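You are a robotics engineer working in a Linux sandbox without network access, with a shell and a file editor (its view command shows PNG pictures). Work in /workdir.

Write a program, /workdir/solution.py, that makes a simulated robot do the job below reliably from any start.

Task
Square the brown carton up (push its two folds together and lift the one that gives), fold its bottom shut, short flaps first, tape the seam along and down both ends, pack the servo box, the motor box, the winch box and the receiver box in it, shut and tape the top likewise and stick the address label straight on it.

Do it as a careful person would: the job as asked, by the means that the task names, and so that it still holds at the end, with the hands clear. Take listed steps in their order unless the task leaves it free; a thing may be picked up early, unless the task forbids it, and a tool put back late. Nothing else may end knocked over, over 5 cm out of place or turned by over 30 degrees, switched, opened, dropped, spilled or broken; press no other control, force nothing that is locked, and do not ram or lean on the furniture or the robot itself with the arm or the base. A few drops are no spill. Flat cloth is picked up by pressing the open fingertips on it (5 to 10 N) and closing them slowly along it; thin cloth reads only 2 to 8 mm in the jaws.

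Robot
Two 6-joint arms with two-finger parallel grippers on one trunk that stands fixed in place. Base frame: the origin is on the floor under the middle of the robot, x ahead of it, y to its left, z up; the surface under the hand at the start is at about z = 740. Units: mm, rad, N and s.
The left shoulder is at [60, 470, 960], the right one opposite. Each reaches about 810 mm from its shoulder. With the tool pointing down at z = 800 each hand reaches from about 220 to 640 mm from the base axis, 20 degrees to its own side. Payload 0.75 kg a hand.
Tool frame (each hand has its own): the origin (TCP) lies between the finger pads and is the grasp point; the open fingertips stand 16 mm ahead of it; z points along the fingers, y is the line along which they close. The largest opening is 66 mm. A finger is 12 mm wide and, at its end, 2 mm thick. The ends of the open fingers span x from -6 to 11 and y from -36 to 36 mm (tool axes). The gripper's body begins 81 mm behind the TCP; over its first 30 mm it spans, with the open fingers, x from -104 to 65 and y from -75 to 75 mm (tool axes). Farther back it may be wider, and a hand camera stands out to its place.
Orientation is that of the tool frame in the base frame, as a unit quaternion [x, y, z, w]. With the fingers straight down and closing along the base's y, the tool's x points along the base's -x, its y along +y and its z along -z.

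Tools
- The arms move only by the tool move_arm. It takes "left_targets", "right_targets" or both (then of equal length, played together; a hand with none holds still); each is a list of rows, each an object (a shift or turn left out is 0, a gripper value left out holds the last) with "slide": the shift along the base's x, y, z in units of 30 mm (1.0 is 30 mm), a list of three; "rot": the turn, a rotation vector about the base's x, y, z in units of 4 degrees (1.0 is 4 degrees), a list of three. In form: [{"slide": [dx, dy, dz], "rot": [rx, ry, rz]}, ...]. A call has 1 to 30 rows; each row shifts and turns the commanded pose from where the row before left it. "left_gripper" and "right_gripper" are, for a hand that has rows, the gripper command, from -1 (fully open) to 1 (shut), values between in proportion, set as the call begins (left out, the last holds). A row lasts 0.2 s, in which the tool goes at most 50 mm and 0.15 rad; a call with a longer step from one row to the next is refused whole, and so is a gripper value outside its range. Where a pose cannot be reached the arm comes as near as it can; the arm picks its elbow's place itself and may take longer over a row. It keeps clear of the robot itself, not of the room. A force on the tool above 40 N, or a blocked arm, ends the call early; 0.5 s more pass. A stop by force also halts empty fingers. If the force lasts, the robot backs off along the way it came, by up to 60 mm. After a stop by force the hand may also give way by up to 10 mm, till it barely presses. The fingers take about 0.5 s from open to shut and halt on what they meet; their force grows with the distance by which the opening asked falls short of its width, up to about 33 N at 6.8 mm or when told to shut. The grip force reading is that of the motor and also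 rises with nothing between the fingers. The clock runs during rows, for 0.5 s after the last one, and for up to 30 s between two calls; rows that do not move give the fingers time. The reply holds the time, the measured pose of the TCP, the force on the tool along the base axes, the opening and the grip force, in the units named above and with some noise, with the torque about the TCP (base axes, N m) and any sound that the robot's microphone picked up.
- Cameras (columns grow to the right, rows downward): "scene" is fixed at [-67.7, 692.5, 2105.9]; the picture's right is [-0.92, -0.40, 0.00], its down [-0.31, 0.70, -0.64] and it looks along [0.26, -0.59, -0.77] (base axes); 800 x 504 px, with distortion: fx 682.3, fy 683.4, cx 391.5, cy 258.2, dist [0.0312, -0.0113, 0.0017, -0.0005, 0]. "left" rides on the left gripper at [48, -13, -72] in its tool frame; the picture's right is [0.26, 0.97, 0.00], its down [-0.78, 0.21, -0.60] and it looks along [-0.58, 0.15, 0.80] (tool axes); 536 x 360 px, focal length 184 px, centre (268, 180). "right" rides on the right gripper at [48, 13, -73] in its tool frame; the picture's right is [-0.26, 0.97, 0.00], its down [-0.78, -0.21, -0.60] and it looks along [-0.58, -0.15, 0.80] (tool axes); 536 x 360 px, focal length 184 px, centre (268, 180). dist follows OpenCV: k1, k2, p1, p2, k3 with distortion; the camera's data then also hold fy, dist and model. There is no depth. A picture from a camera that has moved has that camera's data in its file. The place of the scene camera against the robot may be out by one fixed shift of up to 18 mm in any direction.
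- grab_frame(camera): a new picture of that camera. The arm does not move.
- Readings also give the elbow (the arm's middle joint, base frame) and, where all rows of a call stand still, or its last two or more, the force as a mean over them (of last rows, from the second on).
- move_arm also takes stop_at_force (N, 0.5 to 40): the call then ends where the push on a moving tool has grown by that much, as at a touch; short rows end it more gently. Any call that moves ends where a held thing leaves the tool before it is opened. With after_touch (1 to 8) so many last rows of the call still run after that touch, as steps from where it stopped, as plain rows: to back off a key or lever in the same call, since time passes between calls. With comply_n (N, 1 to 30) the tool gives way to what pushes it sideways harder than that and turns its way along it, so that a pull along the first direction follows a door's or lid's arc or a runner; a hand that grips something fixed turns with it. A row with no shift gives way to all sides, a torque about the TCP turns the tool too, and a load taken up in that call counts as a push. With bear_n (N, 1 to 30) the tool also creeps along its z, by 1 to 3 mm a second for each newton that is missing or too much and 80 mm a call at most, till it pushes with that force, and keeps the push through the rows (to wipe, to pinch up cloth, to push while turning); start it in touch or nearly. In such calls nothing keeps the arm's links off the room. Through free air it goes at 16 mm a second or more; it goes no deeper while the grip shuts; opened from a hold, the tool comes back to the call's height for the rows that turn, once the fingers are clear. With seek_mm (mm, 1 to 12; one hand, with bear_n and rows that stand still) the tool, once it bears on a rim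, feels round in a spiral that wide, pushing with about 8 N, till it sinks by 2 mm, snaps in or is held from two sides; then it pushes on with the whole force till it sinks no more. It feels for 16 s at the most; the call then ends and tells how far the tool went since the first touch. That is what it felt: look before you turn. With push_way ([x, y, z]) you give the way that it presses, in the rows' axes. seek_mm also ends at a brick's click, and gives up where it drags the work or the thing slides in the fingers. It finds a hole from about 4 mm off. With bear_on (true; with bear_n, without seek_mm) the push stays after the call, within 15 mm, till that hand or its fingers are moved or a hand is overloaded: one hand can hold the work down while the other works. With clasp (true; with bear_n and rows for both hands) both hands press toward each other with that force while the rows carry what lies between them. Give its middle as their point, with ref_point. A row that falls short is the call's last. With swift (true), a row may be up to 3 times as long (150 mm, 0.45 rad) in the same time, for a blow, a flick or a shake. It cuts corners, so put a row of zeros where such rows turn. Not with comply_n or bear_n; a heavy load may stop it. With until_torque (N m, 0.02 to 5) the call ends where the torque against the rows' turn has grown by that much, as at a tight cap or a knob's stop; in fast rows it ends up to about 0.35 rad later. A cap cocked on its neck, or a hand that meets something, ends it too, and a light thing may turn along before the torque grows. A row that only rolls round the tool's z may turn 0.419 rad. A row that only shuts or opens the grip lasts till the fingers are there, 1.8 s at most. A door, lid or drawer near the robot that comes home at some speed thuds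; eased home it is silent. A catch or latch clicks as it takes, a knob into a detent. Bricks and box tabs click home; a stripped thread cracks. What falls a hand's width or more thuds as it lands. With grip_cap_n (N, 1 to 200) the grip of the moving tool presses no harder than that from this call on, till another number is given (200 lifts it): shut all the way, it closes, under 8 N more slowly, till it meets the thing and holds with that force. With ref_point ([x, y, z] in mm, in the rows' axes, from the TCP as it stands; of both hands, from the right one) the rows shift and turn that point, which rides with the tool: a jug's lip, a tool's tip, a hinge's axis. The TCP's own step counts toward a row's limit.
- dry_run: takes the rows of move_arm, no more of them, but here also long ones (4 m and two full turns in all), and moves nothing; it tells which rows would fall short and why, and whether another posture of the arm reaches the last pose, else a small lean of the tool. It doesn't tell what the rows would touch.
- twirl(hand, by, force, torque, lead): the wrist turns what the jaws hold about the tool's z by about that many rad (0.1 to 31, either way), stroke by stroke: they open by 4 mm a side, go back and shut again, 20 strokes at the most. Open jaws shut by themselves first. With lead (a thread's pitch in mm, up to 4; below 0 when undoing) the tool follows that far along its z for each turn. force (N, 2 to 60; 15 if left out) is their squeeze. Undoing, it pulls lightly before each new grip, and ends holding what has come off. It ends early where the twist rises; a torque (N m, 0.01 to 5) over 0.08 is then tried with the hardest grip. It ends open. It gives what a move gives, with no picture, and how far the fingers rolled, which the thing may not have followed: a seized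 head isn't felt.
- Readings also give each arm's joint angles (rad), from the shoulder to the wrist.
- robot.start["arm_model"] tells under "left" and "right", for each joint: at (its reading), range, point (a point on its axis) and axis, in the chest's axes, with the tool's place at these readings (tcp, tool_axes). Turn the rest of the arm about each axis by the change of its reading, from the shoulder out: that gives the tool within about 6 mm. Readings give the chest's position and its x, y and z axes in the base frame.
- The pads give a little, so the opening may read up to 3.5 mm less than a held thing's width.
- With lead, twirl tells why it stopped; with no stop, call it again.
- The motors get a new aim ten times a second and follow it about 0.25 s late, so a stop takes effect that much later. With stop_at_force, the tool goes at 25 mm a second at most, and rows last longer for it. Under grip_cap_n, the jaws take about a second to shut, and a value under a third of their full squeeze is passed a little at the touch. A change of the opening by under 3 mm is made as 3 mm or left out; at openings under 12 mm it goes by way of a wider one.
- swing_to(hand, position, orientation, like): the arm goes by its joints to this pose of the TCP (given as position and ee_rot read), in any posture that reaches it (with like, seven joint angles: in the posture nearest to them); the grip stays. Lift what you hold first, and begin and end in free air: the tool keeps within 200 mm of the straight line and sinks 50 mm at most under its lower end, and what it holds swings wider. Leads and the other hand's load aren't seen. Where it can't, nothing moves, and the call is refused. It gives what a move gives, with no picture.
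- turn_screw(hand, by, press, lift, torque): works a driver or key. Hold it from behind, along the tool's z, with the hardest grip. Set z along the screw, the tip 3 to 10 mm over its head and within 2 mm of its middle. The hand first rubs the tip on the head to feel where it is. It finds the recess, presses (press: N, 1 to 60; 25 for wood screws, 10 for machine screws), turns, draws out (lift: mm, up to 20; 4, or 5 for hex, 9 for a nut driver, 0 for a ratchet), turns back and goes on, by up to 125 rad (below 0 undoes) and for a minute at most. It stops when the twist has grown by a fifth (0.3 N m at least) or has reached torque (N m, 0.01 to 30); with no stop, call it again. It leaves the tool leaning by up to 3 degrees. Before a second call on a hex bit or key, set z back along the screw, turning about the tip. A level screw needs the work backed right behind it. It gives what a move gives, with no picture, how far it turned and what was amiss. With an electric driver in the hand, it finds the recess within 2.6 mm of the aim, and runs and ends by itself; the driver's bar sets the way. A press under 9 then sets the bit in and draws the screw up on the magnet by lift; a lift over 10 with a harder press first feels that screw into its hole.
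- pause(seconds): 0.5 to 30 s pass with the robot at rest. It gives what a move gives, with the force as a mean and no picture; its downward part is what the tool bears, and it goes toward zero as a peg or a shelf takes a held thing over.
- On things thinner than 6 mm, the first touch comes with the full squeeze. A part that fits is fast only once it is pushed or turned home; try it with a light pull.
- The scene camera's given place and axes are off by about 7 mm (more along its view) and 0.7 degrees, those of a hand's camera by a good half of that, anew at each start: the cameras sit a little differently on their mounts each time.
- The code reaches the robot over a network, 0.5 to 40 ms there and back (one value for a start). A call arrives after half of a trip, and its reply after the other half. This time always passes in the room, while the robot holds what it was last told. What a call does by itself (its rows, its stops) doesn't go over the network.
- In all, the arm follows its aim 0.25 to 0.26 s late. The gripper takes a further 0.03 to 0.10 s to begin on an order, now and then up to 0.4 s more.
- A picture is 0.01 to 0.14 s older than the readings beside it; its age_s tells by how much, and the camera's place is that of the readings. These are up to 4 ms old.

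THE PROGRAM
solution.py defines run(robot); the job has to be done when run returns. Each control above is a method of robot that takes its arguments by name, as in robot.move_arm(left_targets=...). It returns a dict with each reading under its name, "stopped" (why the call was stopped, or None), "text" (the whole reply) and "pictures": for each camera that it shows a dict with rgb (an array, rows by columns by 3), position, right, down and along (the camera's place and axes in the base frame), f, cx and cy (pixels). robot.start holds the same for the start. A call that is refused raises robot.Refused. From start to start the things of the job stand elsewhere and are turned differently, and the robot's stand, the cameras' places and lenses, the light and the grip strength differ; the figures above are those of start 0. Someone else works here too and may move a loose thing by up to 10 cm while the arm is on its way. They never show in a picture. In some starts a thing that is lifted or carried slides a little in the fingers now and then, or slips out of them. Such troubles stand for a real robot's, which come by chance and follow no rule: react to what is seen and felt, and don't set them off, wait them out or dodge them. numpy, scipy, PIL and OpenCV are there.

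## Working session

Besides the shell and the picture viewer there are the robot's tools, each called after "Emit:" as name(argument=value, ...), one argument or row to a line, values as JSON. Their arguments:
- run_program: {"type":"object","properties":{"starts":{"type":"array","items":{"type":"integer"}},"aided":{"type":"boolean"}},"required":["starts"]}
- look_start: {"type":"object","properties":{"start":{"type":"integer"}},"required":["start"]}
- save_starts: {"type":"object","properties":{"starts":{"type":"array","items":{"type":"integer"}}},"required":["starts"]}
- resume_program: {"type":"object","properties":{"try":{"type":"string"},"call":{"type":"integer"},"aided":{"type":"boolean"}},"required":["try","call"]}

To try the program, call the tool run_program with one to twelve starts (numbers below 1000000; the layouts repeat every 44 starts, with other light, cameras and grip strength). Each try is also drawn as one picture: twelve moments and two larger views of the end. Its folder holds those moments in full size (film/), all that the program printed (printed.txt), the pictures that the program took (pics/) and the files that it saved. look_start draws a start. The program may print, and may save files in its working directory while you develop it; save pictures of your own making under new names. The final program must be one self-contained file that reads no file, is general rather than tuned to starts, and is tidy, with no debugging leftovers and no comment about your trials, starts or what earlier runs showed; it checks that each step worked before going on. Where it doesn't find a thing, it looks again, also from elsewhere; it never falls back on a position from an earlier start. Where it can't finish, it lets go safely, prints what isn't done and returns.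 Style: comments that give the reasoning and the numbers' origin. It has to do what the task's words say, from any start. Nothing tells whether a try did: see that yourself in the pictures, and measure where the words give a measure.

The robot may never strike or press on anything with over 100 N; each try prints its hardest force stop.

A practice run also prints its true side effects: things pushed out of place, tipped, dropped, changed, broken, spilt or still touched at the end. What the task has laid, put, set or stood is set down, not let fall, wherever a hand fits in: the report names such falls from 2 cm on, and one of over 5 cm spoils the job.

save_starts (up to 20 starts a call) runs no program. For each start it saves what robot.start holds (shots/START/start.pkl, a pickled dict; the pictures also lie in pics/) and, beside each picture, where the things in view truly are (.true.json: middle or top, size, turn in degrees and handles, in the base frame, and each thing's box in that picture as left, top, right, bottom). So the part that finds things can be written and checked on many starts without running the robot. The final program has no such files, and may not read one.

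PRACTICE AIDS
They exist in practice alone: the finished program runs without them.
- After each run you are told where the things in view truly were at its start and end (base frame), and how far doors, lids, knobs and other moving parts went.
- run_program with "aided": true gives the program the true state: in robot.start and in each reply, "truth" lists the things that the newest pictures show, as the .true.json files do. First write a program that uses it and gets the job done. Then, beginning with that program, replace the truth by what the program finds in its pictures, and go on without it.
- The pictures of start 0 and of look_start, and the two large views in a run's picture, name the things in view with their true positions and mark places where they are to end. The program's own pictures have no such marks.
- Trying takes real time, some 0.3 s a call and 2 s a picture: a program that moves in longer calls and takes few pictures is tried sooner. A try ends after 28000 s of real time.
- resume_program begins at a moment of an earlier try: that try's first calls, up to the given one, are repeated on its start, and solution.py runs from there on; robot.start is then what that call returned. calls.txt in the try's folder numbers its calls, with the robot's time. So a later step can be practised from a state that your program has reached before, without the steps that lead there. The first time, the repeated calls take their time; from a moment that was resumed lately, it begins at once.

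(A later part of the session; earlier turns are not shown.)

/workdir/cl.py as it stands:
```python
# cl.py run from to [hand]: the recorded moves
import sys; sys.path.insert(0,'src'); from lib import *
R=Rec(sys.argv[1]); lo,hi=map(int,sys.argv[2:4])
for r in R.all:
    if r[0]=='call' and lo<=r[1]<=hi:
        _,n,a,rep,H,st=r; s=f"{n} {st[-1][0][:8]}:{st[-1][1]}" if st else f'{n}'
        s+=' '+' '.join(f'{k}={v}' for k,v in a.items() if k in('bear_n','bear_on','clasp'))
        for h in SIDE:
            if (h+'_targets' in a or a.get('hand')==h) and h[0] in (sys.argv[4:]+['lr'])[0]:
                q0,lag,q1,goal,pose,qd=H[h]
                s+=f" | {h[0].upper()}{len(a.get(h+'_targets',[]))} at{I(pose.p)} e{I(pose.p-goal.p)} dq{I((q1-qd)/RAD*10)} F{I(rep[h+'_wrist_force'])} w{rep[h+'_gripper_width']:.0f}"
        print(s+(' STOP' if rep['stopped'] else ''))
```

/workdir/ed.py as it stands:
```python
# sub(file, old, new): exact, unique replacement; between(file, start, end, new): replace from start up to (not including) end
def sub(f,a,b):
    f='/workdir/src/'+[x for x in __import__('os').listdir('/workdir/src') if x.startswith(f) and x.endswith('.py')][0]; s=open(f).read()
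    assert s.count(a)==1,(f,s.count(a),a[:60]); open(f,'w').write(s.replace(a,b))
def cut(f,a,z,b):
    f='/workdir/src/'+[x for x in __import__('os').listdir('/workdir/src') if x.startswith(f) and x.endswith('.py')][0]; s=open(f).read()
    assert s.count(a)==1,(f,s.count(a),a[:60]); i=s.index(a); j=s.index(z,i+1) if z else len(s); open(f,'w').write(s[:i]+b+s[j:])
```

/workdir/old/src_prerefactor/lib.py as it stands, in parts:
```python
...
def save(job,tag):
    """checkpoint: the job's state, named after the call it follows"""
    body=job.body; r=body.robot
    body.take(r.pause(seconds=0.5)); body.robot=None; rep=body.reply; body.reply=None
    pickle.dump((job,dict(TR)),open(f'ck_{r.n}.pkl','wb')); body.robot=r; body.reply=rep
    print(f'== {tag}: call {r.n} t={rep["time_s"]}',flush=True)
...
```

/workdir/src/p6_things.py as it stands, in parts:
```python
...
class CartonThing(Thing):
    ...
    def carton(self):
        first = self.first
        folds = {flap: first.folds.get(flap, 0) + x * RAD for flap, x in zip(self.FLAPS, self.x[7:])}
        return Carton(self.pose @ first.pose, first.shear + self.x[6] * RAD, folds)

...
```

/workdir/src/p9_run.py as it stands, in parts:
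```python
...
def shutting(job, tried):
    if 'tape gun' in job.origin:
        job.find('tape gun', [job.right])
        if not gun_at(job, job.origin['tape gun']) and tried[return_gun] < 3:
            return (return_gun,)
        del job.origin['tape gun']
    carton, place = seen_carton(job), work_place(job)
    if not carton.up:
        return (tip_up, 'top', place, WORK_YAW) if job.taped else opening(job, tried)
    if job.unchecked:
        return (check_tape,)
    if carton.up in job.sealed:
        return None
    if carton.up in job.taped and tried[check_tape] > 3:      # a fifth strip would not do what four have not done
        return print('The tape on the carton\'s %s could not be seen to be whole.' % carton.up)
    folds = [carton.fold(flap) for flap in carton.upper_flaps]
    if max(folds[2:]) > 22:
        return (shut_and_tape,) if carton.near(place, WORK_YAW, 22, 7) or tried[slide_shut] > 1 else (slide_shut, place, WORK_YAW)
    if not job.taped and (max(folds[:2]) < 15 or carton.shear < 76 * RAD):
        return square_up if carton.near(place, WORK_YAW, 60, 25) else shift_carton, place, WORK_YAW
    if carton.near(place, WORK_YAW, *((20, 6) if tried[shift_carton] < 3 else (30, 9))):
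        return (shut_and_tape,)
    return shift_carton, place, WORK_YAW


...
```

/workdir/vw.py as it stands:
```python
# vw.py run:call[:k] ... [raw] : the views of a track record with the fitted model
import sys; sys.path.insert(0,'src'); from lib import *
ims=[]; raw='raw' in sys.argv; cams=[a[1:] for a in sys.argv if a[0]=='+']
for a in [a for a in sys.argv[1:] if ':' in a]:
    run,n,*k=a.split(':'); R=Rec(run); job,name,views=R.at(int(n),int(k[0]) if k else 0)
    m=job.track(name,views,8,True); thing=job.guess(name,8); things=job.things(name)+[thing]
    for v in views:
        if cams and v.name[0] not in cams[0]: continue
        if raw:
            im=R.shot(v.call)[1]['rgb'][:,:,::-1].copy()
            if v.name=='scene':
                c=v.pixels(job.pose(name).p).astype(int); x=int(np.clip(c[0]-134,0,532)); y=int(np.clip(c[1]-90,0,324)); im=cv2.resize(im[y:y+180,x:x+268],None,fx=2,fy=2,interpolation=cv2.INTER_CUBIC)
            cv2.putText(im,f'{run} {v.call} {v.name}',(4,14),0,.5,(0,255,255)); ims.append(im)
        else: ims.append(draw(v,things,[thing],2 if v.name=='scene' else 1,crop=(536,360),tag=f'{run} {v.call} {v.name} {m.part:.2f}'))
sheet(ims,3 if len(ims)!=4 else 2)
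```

```bash
cd /workdir; python lg.py 121 | cut -c1-200
```

```text
##### 121_start20
== 0 stage 0
gauge [0,0,0] bo maxerr 0
== 38 stage 1
40 crack_carton 21 0; 71 open_carton
 99 hunt receiver slr found [408,67,761] y6
99 tip_up bottom [357,-187]
== 113 stage 2
116 shift_carton [357,-170]; 129 square_up [357,-170]; 129 draw_square [357,-170]; 148 crease_short; 164 fold_shorts; 177 fold_first_long; 193 fold_second_long
208 hold_seam; 221 take_gun
     right room 0 (35, 14, -146) slack 199 q5 -0.7
 237 gun sr 137/74%/2.7! [517,-543,973] y-36 held[49,-17,-7][0,8,1]
243 run_tape
>>250 r
 260 slr 208/74%/1.7! b[350,-170,876] y52 W88 fb87 lb86 bb89 rb86
>>263 r 264 r 265 r 266 r 275 rr 276 r 288 r 289 r 291 snap
301 put_gun_back
     right room 0 (78, 69, -77) slack 163 q5 -1.6
 310 gun slr 79/58%/3.1! [533,-539,974] y-25 held[62,-14,-10][3,7,5]
     right room 0 (78, 69, -77) slack 163 q5 -1.6
322 check_tape
== 337 stage 3
340 slide_shut [392,-169]; 354 lay_down [407,-169]; 386 tip_up top [357,-314]
== 401 stage 4
402 pack_box servo box
     right room 5 (-6, 32, 0) slack 288 q5 0.8
== 432 stage 5
434 pack_box motor box
     right room 6 (174, 32, 0) slack 157 q5 1.8
== 466 stage 6
467 pack_box winch box; 489 pack_box winch box
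     right room 5 (-6, 22, -180) slack 239 q5 1.0
== 520 stage 7
523 pack_box receiver box
     left room 5 (-84, 32, 0) slack 151 q5 0.6
548 pack_box receiver box
     right room 5 (174, 32, 0) slack 142 q5 1.9
 573 receiver slr 20/100%/3.4! [309,-310,799] y84
== 579 stage 8
582 shift_carton [357,-170]; 595 fold_shorts
 606 slr 176/74%/1.7! t[354,-168,794] y51 W89 lt79 rt85
608 fold_first_long
 623 slr 288/71%/1.7! t[346,-168,794] y50 W89 ft53 lt79 rt85
 623 hunt slr no
626 fold_second_long; 639 hold_seam; 655 take_gun
     right room 0 (22, 13, -161) slack 190 q5 -0.7
 668 gun sr 130/71%/2.7! [525,-544,972] y-37 held[47,-17,-7][0,8,1]
673 run_tape
>>677 r 678 r 679 rsnapr 680 r 691 r 695 r 696 r 697 r 706 rr 707 r
 713 gun slr 177/69%/2.4! [251,-82,1012] y-38 held[56,-18,-4][0,3,0]
>>720 r 721 r 722 r 723 snaprsnap
736 put_gun_back
     right room 0 (72, 70, -80) slack 183 q5 -1.6
 745 gun slr 80/41%/4.3! [533,-539,974] y-25 held[64,-12,-3][1,1,7]
     right room 0 (72, 70, -80) slack 183 q5 -1.6
757 check_tape
== 772 stage 9
 776 feeder s 0/0%/12.0! [529,94,815] y-4
 776 hunt feeder s no
778 take_label; 791 stick_label; 814 press_on
 829 slr 265/75%/2.1! t[351,-163,794] y51 W89 ft90 lt90 bt90 rt90
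 829 hunt slr found t[351,-164,794] y51 W89 ft90 lt90 bt90 rt90
The label lies 2 mm from the middle of its flap and 0 degrees from straight.
DONE 22 min cpu 106
##### 121_start21
== 0 stage 0
gauge [0,0,0] bo maxerr 0
== 38 stage 1
40 crack_carton 21 0; 66 open_carton
     right room -3 (54, 25, 55) slack 233 q5 0.6
97 tip_up bottom [372,-192]
== 112 stage 2
115 shift_carton [372,-175]; 130 square_up [372,-175]; 130 draw_square [372,-175]; 149 crease_short; 165 fold_shorts; 183 fold_first_long; 199 fold_second_long
215 hold_seam; 228 take_gun
     right room 0 (33, 13, -161) slack 239 q5 -0.6
252 run_tape
>>259 r 260 r 276 r 277 r 278 r 279 r 288 rr 289 r
 295 gun slr 154/68%/2.3! [261,-95,1100] y-35 held[50,-19,-5][0,6,-1]
>>302 r 304 r 305 snap
317 put_gun_back
 319 gun sr 186/62%/2.8! [237,-71,1183] y-18 held[52,-18,2][0,1,2]
     right room 0 (72, 71, -75) slack 225 q5 -1.6
     right room 0 (63, 72, -73) slack 252 q5 -1.6
339 check_tape
== 350 stage 3
353 slide_shut [407,-174]; 367 lay_down [422,-174]; 402 tip_up top [372,-322]
 419 hunt winch slr found [407,158,767] y5
== 419 stage 4
421 pack_box servo box
     right room 6 (-6, 32, 0) slack 287 q5 0.8
== 455 stage 5
457 pack_box motor box
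     right room 5 (174, 32, 0) slack 150 q5 1.8
== 486 stage 6
487 pack_box winch box; 512 pack_box winch box
== 546 stage 7
549 pack_box receiver box
== 589 stage 8
592 shift_carton [372,-175]; 608 fold_shorts
 623 slr 185/66%/1.7! t[372,-172,794] y49 W89 lt79 rt85
625 fold_first_long
 632 slr 173/70%/1.8! t[365,-162,794] y49 W89 ft-4 lt88 rt99
 644 slr 257/70%/1.8! t[370,-180,794] y51 W89 ft64 lt88 rt99
 644 hunt slr found t[371,-180,794] y51 W90 ft65 lt88 rt99
 644 slr 255/71%/1.8! t[371,-180,794] y51 W90 ft64 lt88 rt99
647 fold_second_long
 660 slr 304/70%/1.4! t[372,-177,794] y51 W90 ft38 lt89 bt93 rt98
 660 hunt slr found t[372,-177,794] y51 W90 ft38 lt89 bt93 rt98
 660 slr 312/69%/1.4! t[372,-177,794] y51 W90 ft39 lt89 bt93 rt98
 663 slrl 396/72%/1.2! t[372,-176,794] y51 W90 ft38 lt89 bt93 rt98
 663 hunt slrl no
 665 slrll 479/74%/1.1! t[372,-176,794] y51 W90 ft38 lt89 bt93 rt98
 665 hunt slrll no
669 hold_seam; 683 take_gun
     right room 0 (34, 13, -161) slack 237 q5 -0.6
 698 gun slr 178/69%/2.5! [447,-564,974] y-35 held[48,-18,-5][0,6,0]
703 run_tape
>>707 r 709 rsnapr 710 rr 723 r 724 r 725 r 726 r 737 rr 738 r 753 r 754 r 755 r 756 snaprsnap
766 put_gun_back
 768 gun sr 188/58%/2.4! [246,-73,1107] y-39 held[50,-20,-8][1,7,0]
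     right room 0 (63, 72, -71) slack 252 q5 -1.6
     right room 0 (63, 72, -74) slack 251 q5 -1.6
 787 slr 300/66%/1.8! t[372,-181,794] y52 W89 ft63 lt90 bt91 rt98
 787 hunt slr found t[371,-180,794] y52 W89 ft79 lt90 bt91 rt98
787 check_tape
== 802 stage 9
807 take_label; 819 stick_label; 842 press_on
The label lies 1 mm from the middle of its flap and 0 degrees from straight.
DONE 22 min cpu 110
##### 121_start22
== 0 stage 0
gauge [0,0,0] bo maxerr 0
== 38 stage 1
40 crack_carton 21 0
     right room 5 (3, 15, -8) slack 173 q5 0.5
67 open_carton
     right room 5 (62, 25, 55) slack 127 q5 0.7
97 tip_up bottom [425,-140]
== 113 stage 2
116 shift_carton [425,-140]; 131 square_up [425,-140]; 131 draw_square [425,-140]
 152 slr 336/51%/1.9! b[425,-140,876] y52 W95 lb-22 bb-5 rb40
 152 hunt slr no
 155 slrl 488/44%/1.8! b[425,-140,876] y52 W95 lb-22 bb-5 rb40
 155 hunt slrl no
 157 slrll 581/34%/1.8! b[425,-140,876] y52 W95 lb-22 bb-5 rb40
 157 hunt slrll no
 159 slrlll 600/32%/2.0! b[425,-140,876] y52 W95 lb-22 bb-5 rb40
 159 hunt slrlll no
  !!159 square_up: Trouble('the carton is not to be seen') line [298]
Once more, as the carton is not to be seen.
167 fold_shorts
 181 slr 270/40%/2.8! b[434,-124,876] y56 W87 lb90 bb-4 rb90
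  !!181 fold_shorts: Trouble('the carton has slid from under the fingers') line [383]
Once more, as the carton has slid from under the fingers.
 186 s 178/32%/3.9! b[434,-124,876] y56 W87 lb90 bb-4 rb90
 186 hunt s found b[485,-160,876] y59 W84 lb-13 rb13
188 shift_carton [425,-140]; 201 square_up [425,-140]; 201 draw_square [425,-140]; 220 crease_short; 234 shift_carton [425,-140]; 248 fold_shorts; 262 fold_first_long
276 fold_second_long; 292 hold_seam; 308 take_gun
     right room 0 (38, 14, -146) slack 174 q5 -0.7
328 run_tape
>>335 r 351 r 352 r 353 r 354 r 363 rr 364 r 376 r 377 r 378 r 379 snap
392 put_gun_back
     right room 0 (74, 71, -78) slack 199 q5 -1.4
     right room 0 (77, 71, -75) slack 188 q5 -1.4
413 check_tape
== 424 stage 3
427 slide_shut [455,-113]; 442 lay_down [470,-113]; 477 tip_up top [430,-208]
== 494 stage 4
 496 servo sr 21/67%/4.7! [438,249,765] y-1
 496 hunt servo sr no
 499 servo srr 43/63%/3.1! [437,248,765] y-1
 499 hunt servo srr no
502 pack_box servo box; 530 pack_box servo box
     right room 5 (-5, 15, -180) slack 136 q5 1.2
== 564 stage 5
567 pack_box motor box; 594 pack_box motor box
     right room 3 (175, 24, 0) slack 67 q5 1.8
== 632 stage 6
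634 pack_box winch box; 664 pack_box winch box
     right room 5 (91, 22, 180) slack 47 q5 1.0
     right room 5 (-5, 22, 180) slack 136 q5 1.1
== 698 stage 7
701 pack_box receiver box; 729 pack_box receiver box
     right room 5 (175, 8, 180) slack 82 q5 1.7
== 762 stage 8
765 shift_carton [425,-140]; 779 fold_shorts
 795 slr 196/67%/1.7! t[426,-139,794] y49 W88 lt76 rt86
797 fold_first_long
 816 slr 259/65%/1.8! t[420,-143,794] y51 W88 ft65 lt90 rt103
 816 hunt slr found t[420,-143,794] y51 W88 ft65 lt90 rt103
 816 slr 253/69%/1.7! t[420,-143,794] y51 W88 ft67 lt91 bt4 rt103
819 fold_second_long; 832 hold_seam; 847 take_gun
     right room 0 (39, 14, -146) slack 169 q5 -0.7
866 run_tape
>>870 r 871 r 872 rsnapr 873 rr 888 r 889 r 890 r 891 r 898 r 899 rr 911 r 912 r 913 rsnapr 914 snap
927 put_gun_back
     right room 0 (75, 71, -77) slack 196 q5 -1.4
     right room 0 (77, 71, -76) slack 191 q5 -1.4
946 check_tape
== 957 stage 9
963 take_label; 978 stick_label; 1005 press_on
The label lies 3 mm from the middle of its flap and 1 degrees from straight.
DONE 27 min cpu 202
##### 121_start23
== 0 stage 0
gauge [0,0,0] bo maxerr 0
== 38 stage 1
40 crack_carton 21 0; 71 open_carton; 99 tip_up bottom [425,-140]
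== 114 stage 2
117 shift_carton [425,-140]; 130 square_up [425,-140]; 130 draw_square [425,-140]
     right room 15 (174, 5, 137) slack 11 q5 1.9
151 crease_short; 165 fold_shorts; 180 fold_first_long; 195 fold_second_long; 210 hold_seam; 223 take_gun
     right room 0 (29, 13, -161) slack 159 q5 -0.7
 241 gun sr 140/72%/2.8! [523,-510,973] y-19 held[48,-18,-6][0,6,0]
 246 gun slr 167/63%/2.5! [641,-309,935] y147 held[50,-17,-7][1,9,1]
246 run_tape
>>255 r 256 r
 266 gun slr 138/70%/2.4! [538,-223,1092] y-9 held[55,-19,-6][0,6,-1]
>>271 r 272 r 273 r 274 r 283 rr 284 r
 290 gun slr 170/62%/2.3! [314,-58,1101] y-39 held[55,-18,-6][-1,6,-1]
>>298 r 300 r 301 snap
314 put_gun_back
 316 gun sr 205/54%/2.8! [286,-37,1187] y-38 held[55,-18,-6][-1,6,-1]
     right room 0 (77, 73, -71) slack 176 q5 -1.6
 323 gun slr 150/69%/2.7! [528,-522,969] y-29 held[60,-14,-10][0,9,4]
     right room 0 (79, 73, -76) slack 167 q5 -1.7
335 check_tape
== 346 stage 3
349 slide_shut [455,-118]; 365 lay_down [470,-118]; 401 tip_up top [427,-266]
== 419 stage 4
421 pack_box servo box; 449 pack_box servo box
== 479 stage 5
482 pack_box motor box
     right room 4 (167, 24, 0) slack 96 q5 1.7
== 517 stage 6
520 pack_box winch box; 549 pack_box winch box
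     right room 4 (-13, 22, 180) slack 163 q5 1.1
== 580 stage 7
583 pack_box receiver box; 612 pack_box receiver box
     right room 5 (167, 15, 180) slack 94 q5 1.7
== 643 stage 8
646 shift_carton [425,-140]; 662 fold_shorts
 676 slr 185/69%/1.7! t[425,-138,794] y50 W88 lt79 rt82
678 fold_first_long
 697 slr 346/70%/1.7! t[421,-143,794] y51 W88 ft63 lt89 rt102
 697 hunt slr no
700 fold_second_long; 713 hold_seam; 728 take_gun
     right room 0 (30, 13, -161) slack 150 q5 -0.7
 742 gun sr 158/69%/2.7! [535,-505,972] y-19 held[49,-18,-5][0,6,0]
 748 gun slr 185/64%/2.4! [647,-313,855] y145 held[50,-17,-6][1,8,1]
748 run_tape
>>755 r 756 r 757 rsnapr 758 rr
 768 gun slr 150/73%/2.3! [545,-225,1011] y-4 held[57,-19,-3][0,4,-1]
>>772 r 773 r 774 r 775 r 782 rr 783 r
 788 gun slr 163/64%/2.4! [324,-62,1016] y-45 held[58,-18,-8][1,6,-1]
>>794 r 795 r 796 rsnapr 797 snap
810 put_gun_back
 812 gun sr 169/62%/2.9! [296,-34,1098] y-29 held[64,-13,-8][0,6,6]
     right room 0 (76, 72, -78) slack 178 q5 -1.6
 819 gun slr 143/72%/2.7! [533,-521,973] y-27 held[64,-13,-8][0,8,5]
     right room 0 (79, 73, -77) slack 170 q5 -1.6
832 check_tape
== 843 stage 9
849 take_label; 864 stick_label; 891 press_on
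The label lies 3 mm from the middle of its flap and 1 degrees from straight.
DONE 23 min cpu 105
```

```bash
cd /workdir; ls runs/121_start20 runs/121_start20/film | head -40; python -c "
from PIL import Image
im=Image.open('runs/121_start20/film.png'); print(im.size)"
```

```text
runs/121_start20:
calls.txt
film
film.png
log.txt
pics
printed.txt
rec.pkl
solution.py

runs/121_start20/film:
00_0s.png
01_354s.png
02_653s.png
03_766s.png
04_845s.png
05_878s.png
06_941s.png
07_1019s.png
08_1124s.png
09_1152s.png
10_1167s.png
11_1234s.png
(1280, 1000)
```

View /workdir/runs/121_start20/film.png

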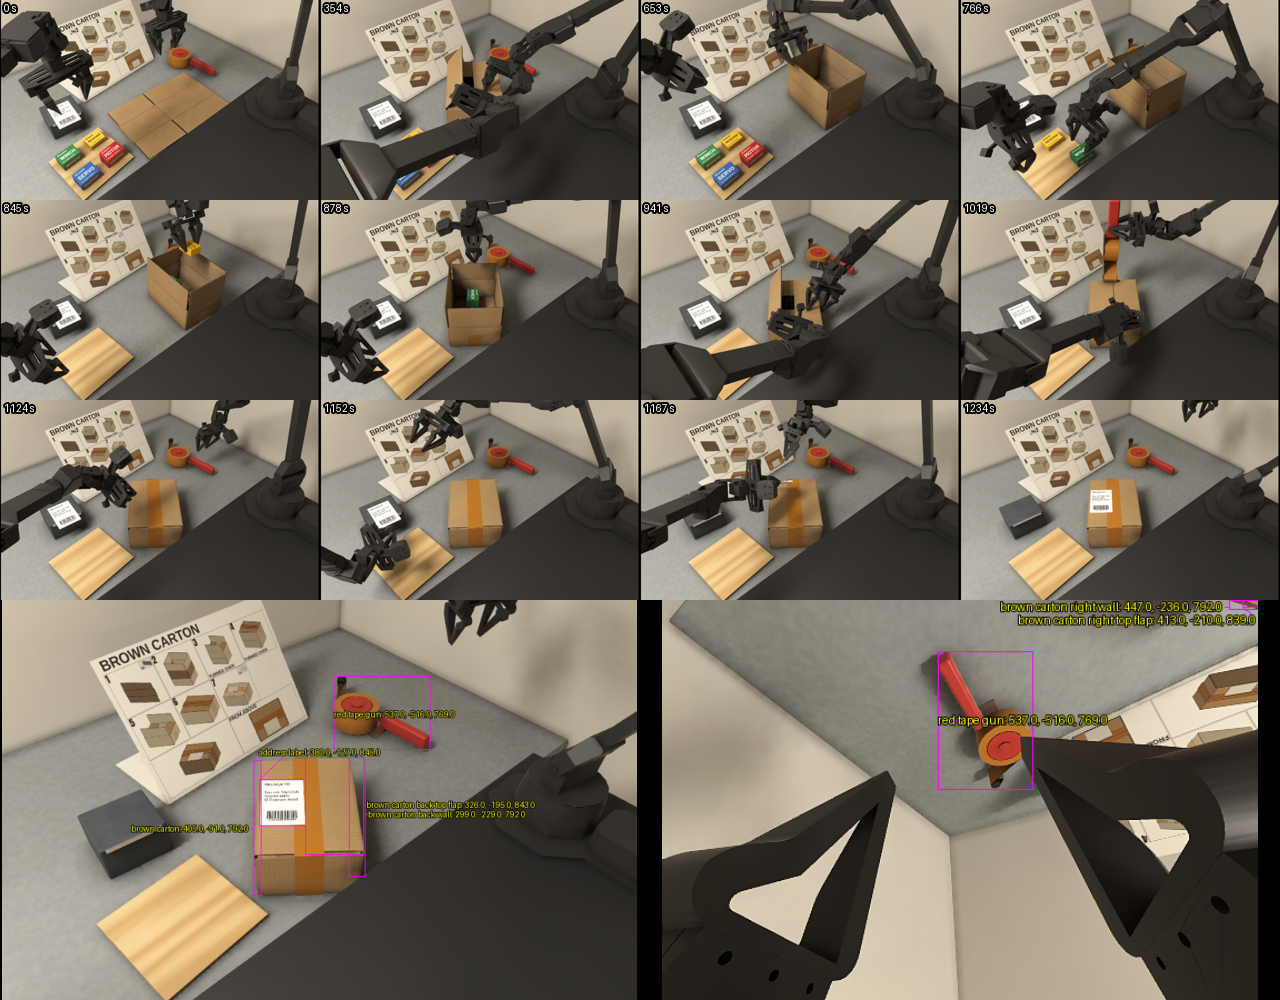

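```bash
cd /workdir; python lg.py 121/22 113 190 -a | cut -c1-170; python vw.py 121/22:159; grep -n "^def shift_carton" -B2 -A215 src/p8_steps.py | cut -d- -f2- | cut -c1-170
```

```text
##### 121_start22
 113 slr 424/94%/2.0 b[428,-145,876] y9 W76 bb-5
== 113 stage 2
 116 slr 397/95%/2.1 b[427,-146,876] y9 W76 bb-5
116 shift_carton [425,-140]
 122 slr 475/95%/1.8 b[428,-146,876] y9 W76 bb-4
 131 slr 488/97%/1.4 b[425,-145,876] y55 W76 bb-5
131 square_up [425,-140]; 131 draw_square [425,-140]
 141 slr 420/92%/1.4 b[426,-144,876] y55 W76
 152 slr 336/51%/1.9! b[425,-140,876] y52 W95 lb-22 bb-5 rb40
 152 hunt slr no
 155 slrl 488/44%/1.8! b[425,-140,876] y52 W95 lb-22 bb-5 rb40
 155 hunt slrl no
 157 slrll 581/34%/1.8! b[425,-140,876] y52 W95 lb-22 bb-5 rb40
 157 hunt slrll no
 159 slrlll 600/32%/2.0! b[425,-140,876] y52 W95 lb-22 bb-5 rb40
 159 hunt slrlll no
  !!159 square_up: Trouble('the carton is not to be seen') line [298]
Once more, as the carton is not to be seen.
 164 s 180/93%/3.1 b[433,-127,876] y56 W87 lb-18 bb-5 rb40
 167 sr 283/89%/1.8 b[434,-124,876] y56 W87 lb-17 rb41
167 fold_shorts
 176 slr 368/90%/1.5 b[434,-124,876] y56 W87 lb-18 bb-4 rb15
 181 slr 270/40%/2.8! b[434,-124,876] y56 W87 lb90 bb-4 rb90
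  !!181 fold_shorts: Trouble('the carton has slid from under the fingers') line [383]
Once more, as the carton has slid from under the fingers.
 186 s 178/32%/3.9! b[434,-124,876] y56 W87 lb90 bb-4 rb90
 186 hunt s found b[485,-160,876] y59 W84 lb-13 rb13
 186 s 189/99%/3.1 b[485,-160,876] y60 W85 lb-13 rb13
 188 sr 297/96%/1.9 b[486,-158,876] y60 W84 lb-13 rb12
188 shift_carton [425,-140]

@patient
306:def shift_carton(job, place, yaw):
    """Slides the open, standing carton to a place, by a flap."""
    carton, right = job.carton, job.right
    # The flap has about 3 degrees of play in the jaws.
    way = sliding(carton, place, yaw + np.clip(carton.swing_to(yaw), -3 * RAD, 3 * RAD), carton.shear)
    job.body.hands({right: 44})
    path, = job.confirm('carton', job.reach(right, [path for flap in carton.upper_flaps if carton.fold(flap) < 35
                                                    for path in flap_paths(way, flap, (60, 0), (0, -20, 20, -40, 40))]))
    job.body.go(right, path[1], step=12, within=2)
    pinch_flaps(job, right)
    job.carton = way[-1]
    job.body.carry(right, path[3:], step=12)
    leave_flaps(job, right)


# ---------------------------------------------------------------- folding an end shut

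def on_short(side, angle, reach, along, off=3.0):
    """A point `off` outside a short flap that is folded by `angle`, in the rim's frame."""
    c, s = np.cos(angle * RAD), np.sin(angle * RAD)
    return vec(side * (LONG / 2 - reach * s + off * c), along, -CARD + reach * c + off * s)


def on_long(side, angle, reach, along, off=3.0):
    c, s = np.cos(angle * RAD), np.sin(angle * RAD)
    return vec(along, side * (WIDE / 2 - reach * s + off * c), reach * c + off * s)


def folding(job, flap):
    """A flap's angles, from where it is to right in."""
    return np.linspace(min(job.carton.fold(flap), 60), 91, 7)


def short_push(job, line, drift=0):
    """Brings the left hand before the short flap on its side, to push it in along a line of the rim's frame."""
    K, shorts = job.carton.rim, job.carton.upper_flaps[:2]
    angles = folding(job, shorts[0])
    points = [on_short(-1, angles[0], 64, line, 45)] + [on_short(-1, a, 64 - a / 7, line + drift * min(1, k / 4))
                                                        for k, a in enumerate(angles)]
    return job.reach(job.left, [[placed(TIP, R, K(point)) for point in points]
                                for R in leans((0, -12, -25), (45, 55, 65, 72), (0, 90, 180, 270), K.R)],
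                     job.room() + job.carton.blocks(shorts))


def leave_short(job):
    K = job.carton.rim
    retreat(job.body, job.left, K.R @ vec(-15, 0, 20), K.R @ vec(-90, 0, 40), step=14)


@patient
def fold_shorts(job):
    """Pushes the short flaps against each other, and leaves the right jaws as a wedge between their edges.

    Every flap springs back when let go, and the carton slides at a touch. So each push has a
    counter-push, and each flap is held till the next one lies on it.
    """
    body, left, right = job.body, job.left, job.right
    shorts = job.carton.upper_flaps[:2]
    angles = folding(job, shorts[1])
    body.hands({left: 0, right: OPEN})
    line = -9      # as far from the first long flap as the hand's camera allows

    def pose(point, finger=0, tilt=0):
        K = job.carton.rim
        return placed(TIP - Y * finger, K.R @ rx(tilt * RAD) @ frame(-Z, x=-Y), K(point))

    paths = [[pose(on_short(1, a, reach, line, off), 34, tilt * max(0, 1 - a / 60))
              for a, reach, off in [(angles[0], 110, 30), (angles[0], 68, 30)] + [(a, 68 + a / 15, 3) for a in angles]]
             for tilt in (0, 15, 25)]
    wedge, push = job.confirm('carton', job.reach(right, paths), short_push(job, line))
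    body.go(right, wedge[1], step=12, within=2)
    body.move({left: push[1:], right: wedge[2:]}, step=7)
    job.carton = job.carton.folded({flap: np.pi / 2 for flap in shorts})
    # The weaker flap has given first, and the carton has slid that way.
    match = job.track('carton', job.glance('carton'))
    x, _, z = job.carton.rim.local(left.pose(TIP))
    if match.refuted or not -100 < x < -40 or z > 16:
        raise Trouble('the carton has slid from under the fingers')
    body.go(right, *[pose((x, line, z)) for x, z in ((2, -6), (0, -15), (0, -23))], step=5)
    leave_short(job)


@patient
def fold_first_long(job):
    """A push would only slide the carton, so the left hand takes the flap by its end, turns it in and keeps hold."""
    body, left, right = job.body, job.left, job.right
    flap = job.carton.upper_flaps[2]
    way = sliding(job.carton, work_place(job), WORK_YAW, job.carton.shear)

    def plans(most):
        steps = [carton.rim @ Pose((0, WIDE / 2, 0), rx(max(a, carton.fold(flap)) * RAD))
                 for carton, a in zip(way[:1] * 2 + way + way[-1:], (-30, 19, *np.linspace(38, most, 4), 0.56 * most))]
        grips = [Pose((8 - LONG / 2, 0, 68), ry(slant * RAD) @ frame(X, y=face)) for slant in (0, 12, 24, 36) for face in (Y, -Y)]
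        return job.plan(left, [[steps[0] @ grip @ Pose((0, 0, -48))] + [step @ grip for step in steps] for grip in grips]), most

    # From 38 degrees on it holds the short flaps, and the carton is drawn back to its place. At 68 the lower
    # finger meets them; next to the stand the hand cannot go that far.
    body.hands({left: 36})
    plan, most = max(possible(plans, (68, 58, 50, 44)), key=lambda found: min(found[0].room, 2))
    path, = job.confirm('carton', job.enter(plan))
    body.go(left, path[1], step=8, within=2)
    pinch_flaps(job, left)
    body.push(left, path[2:4], step=7)
    if right.pose.p[2] < job.carton.rim.p[2] + 20:
        body.go(right, right.pose.shifted(Z * 140), step=15, grips={right: 56})
    body.push(left, path[4:-1], step=7)
    job.carton = way[-1].folded({flap: (most - 3) * RAD})
    return path[-1]


@patient
def fold_second_long(job):
    """The upper right finger folds the last flap and stays on it; the lower one backs the wall.

    The push moves the carton, by which the finger would come ever lower on the flap and push ever
    harder. So it stays high as long as it can, and the left hand pushes back.
    """
    body, left, right = job.body, job.left, job.right
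    K, flap = job.carton.rim, job.carton.upper_flaps[3]
    angles, paths = folding(job, flap), []
    for R in leans((90, 105, 120), (26, 32), (90, 270), K.R):
        across = R[:, 1] * np.sign(R[2, 1]) * OPEN
        last = across @ K.R[:, 1] - CARD
        # The lower finger passes the crease 12 mm off, or it would land on it, and only then comes in to the wall.
        reaches = np.interp(angles, (0, 30, 45, 60, 75, 91), (73, 71, last + 13, last - 3, last - 9, last))
        points = [on_long(-1, angles[0], reaches[0] - 4, -45, 35)] + [on_long(-1, a, r, -45) for a, r in zip(angles, reaches)]
        paths.append([placed(TIP, R, K(point) - across / 2) for point in points])
    body.hands({right: OPEN})
    path, = job.confirm('carton', job.reach(right, paths, job.room() + job.carton.blocks([flap])))
    forces = np.interp(angles - angles[0], (0, 15, 50, 85), (0, 5, 5, 0)) * np.cos(angles[0] * RAD)
    holds = [left.braced(left.goal, -K.R[:, 1] * force) for force in forces]
    for part in (slice(4), slice(4, None)):
        if body.move({left: holds[part], right: path[1:][part]}, press=body.arms, step=7):
            raise Trouble('the hands were stopped at the last flap')
    job.bear(right, 14)
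    job.carton = job.carton.folded({flap: np.pi / 2})


@patient
def hold_seam(job):
    """One left finger folds the first long flap right down; the other lands on the second one."""
    body, left, right = job.body, job.left, job.right
    K, flap = job.carton.rim, job.carton.upper_flaps[2]
    angles, paths = folding(job, flap), []
    for R in leans((0, -12, -24), (35, 45, 55, 65), (0, 180), K.R):
        across = R[:, 1] * np.sign(R[:, 1] @ K.R[:, 1]) * 62
        x = -97 + across @ K.R[:, 0]
        points = [on_long(1, angles[0], 66, x, 24)] + [on_long(1, a, np.interp(a, (30, 91), (68, 56)), x, 5) for a in angles]
        paths.append([placed(TIP, R, K(point) - across / 2) for point in points])
    body.hands({left: 60})
    hold, = job.confirm('carton', job.reach(left, paths, job.room() + job.carton.blocks([flap])))
    body.push(left, hold[1:], step=7)
    job.bear(left, 19)
    if right.bearing:
        job.lift_off(right, K.R[:, 1] * -14)
        retreat(body, right, K.R @ vec(30, -40, 80))
    job.carton = job.carton.folded({flap: np.pi / 2})


def fold_shut(job):
    """Short flaps first, then the long ones; the left hand stays on the seam."""
    def check(free, *least):
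        job.find('carton', [free])
        if any(job.carton.fold(flap) < angle for flap, angle in zip(job.carton.upper_flaps[2:], least)):
            raise Trouble('a flap has not stayed down')

    first, second = job.carton.upper_flaps[2:]
    if max(job.carton.fold(first), job.carton.fold(second)) < 22:
        fold_shorts(job)
    if min(job.carton.fold(first), job.carton.fold(second)) < 80:
        eased = fold_first_long(job)
        check(job.right, 33)
        fold_second_long(job)
        job.body.go(job.left, eased, step=7)
        leave_flaps(job, job.left)
        job.carton = job.carton.folded({first: 0.55 * job.carton.folds[first]})
        check(job.left, 0, 75)
    hold_seam(job)
    check(job.right, 80, 80)


# ---------------------------------------------------------------- taping

ROLLER = vec(141.5, -50.5, 0)
GUN_BALLS = np.array([(x, -18, 0, 22) for x in (-135, -100, -65, -30)]
                     + [(40, 7, 0, 58), (100, -40, 0, 30), (135, -45, 0, 28)], float)
SLANT = 12
END, TOP = LONG / 2 + CARD + 12, 14.5      # where the roller's middle is when it touches an end wall or the top


def gun_grip(slant, cant=0):
    """At the root of the handle, next to the gun's weight. The fingers meet its lower edges, and it swivels about these.

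    With the fingers slanted away from the roller, the wrist stays well bent along the seam.
    """
    return placed((2, 0, 12), rx(cant * RAD) @ ry(slant * RAD) @ DOWN @ rz(np.pi), (-47.5, -18.7, -14))


def gun_way(job, gun, held):
    """The ways up with the lying gun and down again; `held` is the hand's pose on the gun in the air.

    Lifted flat, the gun would swivel in the jaws under its weight. So it is first rolled on to its
    edge, with its nose on the table, which also sets the slant. The wrist is already turned over as
    for taping; it reaches the handle only with the fingers pointing forward.
    """
    right, nose = job.right, ROLLER - (0, 12, 26)
    room, loaded = Blocks(job.carton.blocks() + [job.wall]), right.holding(GUN_BALLS, held.inv())
    for most, aside, cant, slant, yaw, drag in product((70, 59), (25, 65, 105), (0, 4, 8, 12), (-12, -20, -5), (-25, -40), (0, 70, 140)):
        grip = gun @ gun_grip(slant, cant)
        way = [grip @ Pose((0, 0, -60)), grip]
        for roll, moved, slanted in ((cant, 0, 0), (20, 0.3, 0.1), (35, 0.7, 0.5), (46, 1, 1), (58, 1, 1), (most, 1, 1)):
            # The handle rises as the hand comes level, to keep that off the table.
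            R = rz(moved * (yaw * RAD - gun.yaw)) @ gun.R @ ry(max(4 * moved, roll - 55) * RAD) @ rx(roll * RAD)
            hand = gun_grip(slant).toward(held, slanted)
            at = vec(*grip.p[:2], TABLE + 3) + moved * vec(-drag, aside, 0) + Z * (R @ (hand.p - nose))[2]
            way.append(Pose(at, R @ hand.R))
```

View /workdir/v/a.png

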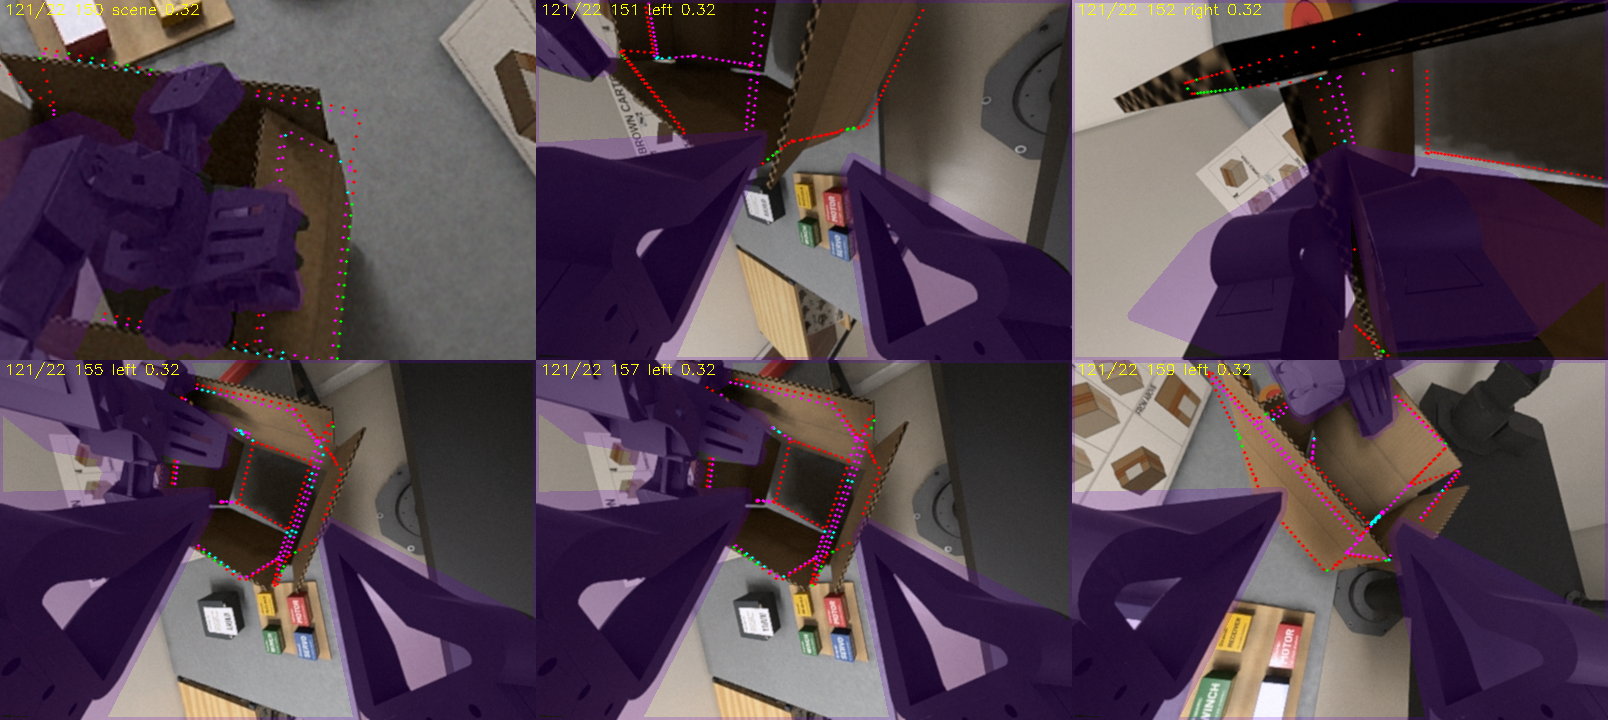

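```bash
cd /workdir; sed -n 203,304p src/p8_steps.py; for f in runs/{121,119,112}_*/log.txt; do grep -B1 "t[0-9]* fold_shorts" $f | grep -v "^--" | grep track | head -1 | cut -c1-100; done; python cl.py 121_start22 142 150 | cut -c1-230
```

```text
def tip_up(job, end, place, yaw):
    """Takes the lying carton by the upper flap of that end, and stands it on the other end."""
    body, right = job.body, job.right
    carton = job.carton
    away = carton.pose.R[:, 0] * (1 if end == 'bottom' else -1)
    low = Pose(vec(*carton.middle[:2], TABLE), frame(Z, x=away))
    edge = low([HIGH / 2 + (FLAP if end == 'bottom' else CARD), 0, 0])
    # The flap is taken in line with the carton's weight. It is bent up, as the hand cannot lie level.
    crease = low @ Pose((-HIGH / 2, 0, WIDE * np.sin(carton.shear) + CARD / 2))

    def plans(yaw):
        # At about 55 degrees the edge is right under the hand and would jam if it dragged, so there it is lifted.
        way = tumbled(carton, edge, low.R[:, 0], place, yaw,
                      ((25, 0.05), (38, 0.3, 6), (50, 0.75, 14), (55, 1, 14), (58, 1, 2), (70, 1, 1), (80, 1), (90, 1)))
        paths = []
        for R in leans((0, 15, 30, 45, -15, -30), [90], (90, 270)):
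            grip = Pose((-60, 0, 0), R)
            first = crease @ Pose(R=ry(27 * RAD)) @ grip
            paths.append([(first @ Pose((0, 0, -50))).shifted(-Z * 14), first.shifted(-Z * 14), first]
                         + [step.pose @ carton.pose.inv() @ crease @ grip for step in way])
        return job.plan(right, paths), way[-1].yaw

    body.hands({right: 60})
    # Where the wrist cannot follow all of the turn, the rest is made up later.
    plan, yaw = max(possible(plans, yaw + vec(0, -8, 8, -25, 25) * RAD), key=lambda found: min(found[0].room, 3))
    path, = job.confirm('carton', job.enter(plan))
    body.go(right, path[1], step=10, within=2)
    body.go(right, path[2], step=4, grips={right: 0}, rest=2)
    pinch_flaps(job, right)
    job.carton = Carton.standing(place, yaw, end, job.carton.shear, carton.folds)
    body.carry(right, path[3:], within=None, step=12)
    leave_flaps(job, right)


def sliding(carton, place, yaw, shear):
    """The standing carton on its way to a place, yaw and shear."""
    middle, shift = carton.middle, np.r_[place - carton.middle[:2], 0]
    return [carton.sheared(carton.shear + t * (shear - carton.shear))
            .moved(placed(middle, rz(t * carton.swing_to(yaw)), middle + t * shift)) for t in (0, 0.33, 0.67, 1)]


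def flap_paths(way, flap, spot, skews, bends=(0,)):
    """A hand's ways on to a spot of an upright flap, which it may bend outward, and on with the cartons of `way`."""
    paths = []
    for bent, skew, face in product(bends, skews, (Z, -Z)):
        grip = Pose((*spot, 0), frame(rz(skew * RAD) @ -X, y=face))
        poses = [carton.folded({flap: -bent * RAD} if bent else {}).plate(flap) @ grip for carton in way]
        over = Pose(way[0].plate(flap)(grip.p), poses[0].R)
        paths.append([over @ Pose((0, 0, spot[0] - FLAP - 32)), over] + poses)
    return paths


@patient
def draw_square(job, place, yaw):
    """Each hand pinches a short flap toward a blunt corner; they draw the carton to its place, and a little past square.

    The right hand then bends its flap in and keeps hold of it.
    """
    body, way = job.body, sliding(job.carton, place, yaw, 95 * RAD)
    near, far = job.carton.upper_flaps[:2]
    way += [way[-1].folded({far: a * RAD}) for a in (20, 40)]
    body.hands({job.left: OPEN, job.right: 50})
    # The right hand passes between the long flaps only with its camera on the near side. The left cannot reach that far upright.
    right, left = job.confirm('carton', job.reach(job.right, flap_paths(way, far, (68, -30), (10, 4))[::2]),
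                              job.reach(job.left, flap_paths(way[:4], near, (48, -46), (0, -12, 12), (22, 33, 44))))
    body.go(job.right, right[1], step=12, within=2.5)
    body.go(job.left, left[1], step=12, within=3)
    body.move({job.left: left[2:3], job.right: right[2:3]}, step=7, grips=dict.fromkeys(body.arms, 0), rest=2)
    pinch_flaps(job, *body.arms)
    job.carton = way[3]
    body.move({job.left: left[3:], job.right: right[3:6]}, step=6)
    body.move({job.left: left[-1:], job.right: right[5:]}, step=7)
    # The left flap keeps half of the bend that it was taken with.
    job.carton = way[-1].folded({near: np.arcsin(job.carton.plate(near).R[:, 2] @ left[-1].R[:, 2]) / -2})
    leave_flaps(job, job.left)
    return right[-2]


@patient
def crease_short(job):
    """The left hand pushes its short flap right in, in line with the right hand's hold.

    The push would let the walls swing back, so the fingertips also rub the flap the other way.
    """
    K, flap = job.carton.rim, job.carton.upper_flaps[0]
    job.body.hands({job.left: 0})
    push, = job.confirm('carton', short_push(job, K.local(job.right.pose.p)[1], 24))
    job.body.push(job.left, push[1:], step=7)
    leave_short(job)
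    job.carton = job.carton.folded({flap: 35 * RAD})


def square_up(job, place, yaw):
    """The carton would spring back at the next touch. Short flaps that lean in between the long ones keep it square."""
    eased = draw_square(job, place, yaw)
    job.find('carton', [job.left])
    crease_short(job)
    job.body.go(job.right, eased, step=7)
    leave_flaps(job, job.right)
    job.carton = job.carton.folded({job.carton.upper_flaps[1]: 25 * RAD})


  164 track carton slr 288/94%/1.4 b[353,-168,876] y53 W94 lb34 bb-5 rb18
  165 track carton slr 366/93%/1.4 b[368,-171,876] y52 W95 lb33 bb-5 rb18
  167 track carton sr 283/89%/1.8 b[434,-124,876] y56 W87 lb-17 rb41
  165 track carton slr 375/94%/1.3 b[423,-137,876] y53 W93 lb35 bb-6 rb18
  186 track carton slr 267/91%/1.5 b[349,-199,876] y52 W93 lb34 rb17 | err[-1,2,-1] y0 W0 
  179 track carton slr 278/93%/1.5 b[416,-147,876] y55 W85 lb33 bb-5 rb17 | err[-2,-1,-1] y0 W1 
  164 track carton slr 404/93%/1.5 b[376,-170,876] y57 W90 lb35 rb19 | err[1,0,-1] y-0 W-0 
  171 track carton slr 446/92%/1.3 b[413,-158,876] y56 W90 lb34 bb-4 rb17 | err[-1,1,-1] y1 W-1 
  189 track carton slr 272/94%/1.4 b[346,-205,876] y54 W93 lb35 bb-4 rb18 | err[-1,0,-1] y0 W0 
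  161 track carton slr 369/92%/1.5 b[380,-154,876] y53 W93 lb7 bb-7 rb17 | err[-2,1,-1] y0 W-0 lb=34
  162 track carton slr 431/94%/1.3 b[421,-149,876] y53 W93 lb35 bb-4 rb18 | err[-1,1,-1] y0 W0 
  166 track carton slr 366/96%/1.2 b[394,-160,876] y54 W92 lb35 bb-4 rb19 | err[-1,0,-1] y0 W0 
142 draw_squ:268  | R5 at[504,-235,990] e[1,-1,0] dq[-1,2,-3,-3,2,2] F[20,11,5] w50
143 draw_squ:269  | L6 at[362,-45,974] e[-1,0,4] dq[2,-5,1,-11,0,11] F[-7,10,0] w66
144 draw_squ:269  | L1 at[363,-46,972] e[0,-1,2] dq[-1,-2,0,5,-4,-4] F[-5,9,2] w66
145 draw_squ:270  | L8 at[342,-22,958] e[2,-2,2] dq[-1,1,-4,3,-4,-13] F[6,-13,0] w3 | R8 at[504,-235,994] e[1,-1,4] dq[0,-4,0,-4,0,7] F[18,10,7] w3
146 draw_squ:273  | L9 at[327,-9,960] e[-2,-1,3] dq[2,-5,4,-6,-6,5] F[-2,10,2] w3 | R9 at[507,-242,991] e[1,-3,1] dq[-2,-1,0,-2,3,0] F[-11,-6,-1] w3
147 draw_squ:274  | L18 at[326,-10,960] e[-3,-2,4] dq[5,-2,-4,1,8,-2] F[-10,12,11] w3 | R18 at[479,-229,982] e[11,-16,8] dq[-20,-6,-2,-11,2,-3] F[14,1,5] w3
148 leave_fl:197  | L3 at[330,-7,953] e[1,1,-3] dq[-1,5,-3,4,5,9] F[0,0,3] w50
149 leave_fl:199  | L5 at[287,19,1002] e[-2,0,-2] dq[3,3,-2,2,7,-5] F[5,-13,-2] w50
```

```bash
cd /workdir; python - <<'E'
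from ed import *
sub('p9',"(max(folds[:2]) < 15 or carton.shear < 76 * RAD)","(max(folds[:2]) < 15 or min(folds[:2]) < -8 or carton.shear < 76 * RAD)")
from PIL import Image
ims=[]
for s in (20,21,22,23):
    import glob
    f=sorted(glob.glob(f'runs/121_start{s}/film/11_*'))[0]; im=Image.open(f); ims.append(im); print(im.size)
W,H=ims[0].size
out=Image.new('RGB',(2*W,2*H))
for k,im in enumerate(ims): out.paste(im,(k%2*W,k//2*H))
out.save('v/a.png')
E
ls runs/121_start21/pics | wc -l; ls runs/121_start21/pics | tail -30 | head -30 | tr '\n' ' '
```

```text
(640, 400)
(640, 400)
(640, 400)
(640, 400)
612
838_scene.json 838_scene.png 839_left.json 839_left.png 843_scene.json 843_scene.png 844_left.json 844_left.png 845_right.json 845_right.png 847_scene.json 847_scene.png 848_left.json 848_left.png 849_right.json 849_right.png 851_right.json 851_right.png 852_scene.json 852_scene.png 881_scene.json 881_scene.png 882_left.json 882_left.png 883_right.json 883_right.png 886_right.json 886_right.png 887_scene.json 887_scene.png 
```

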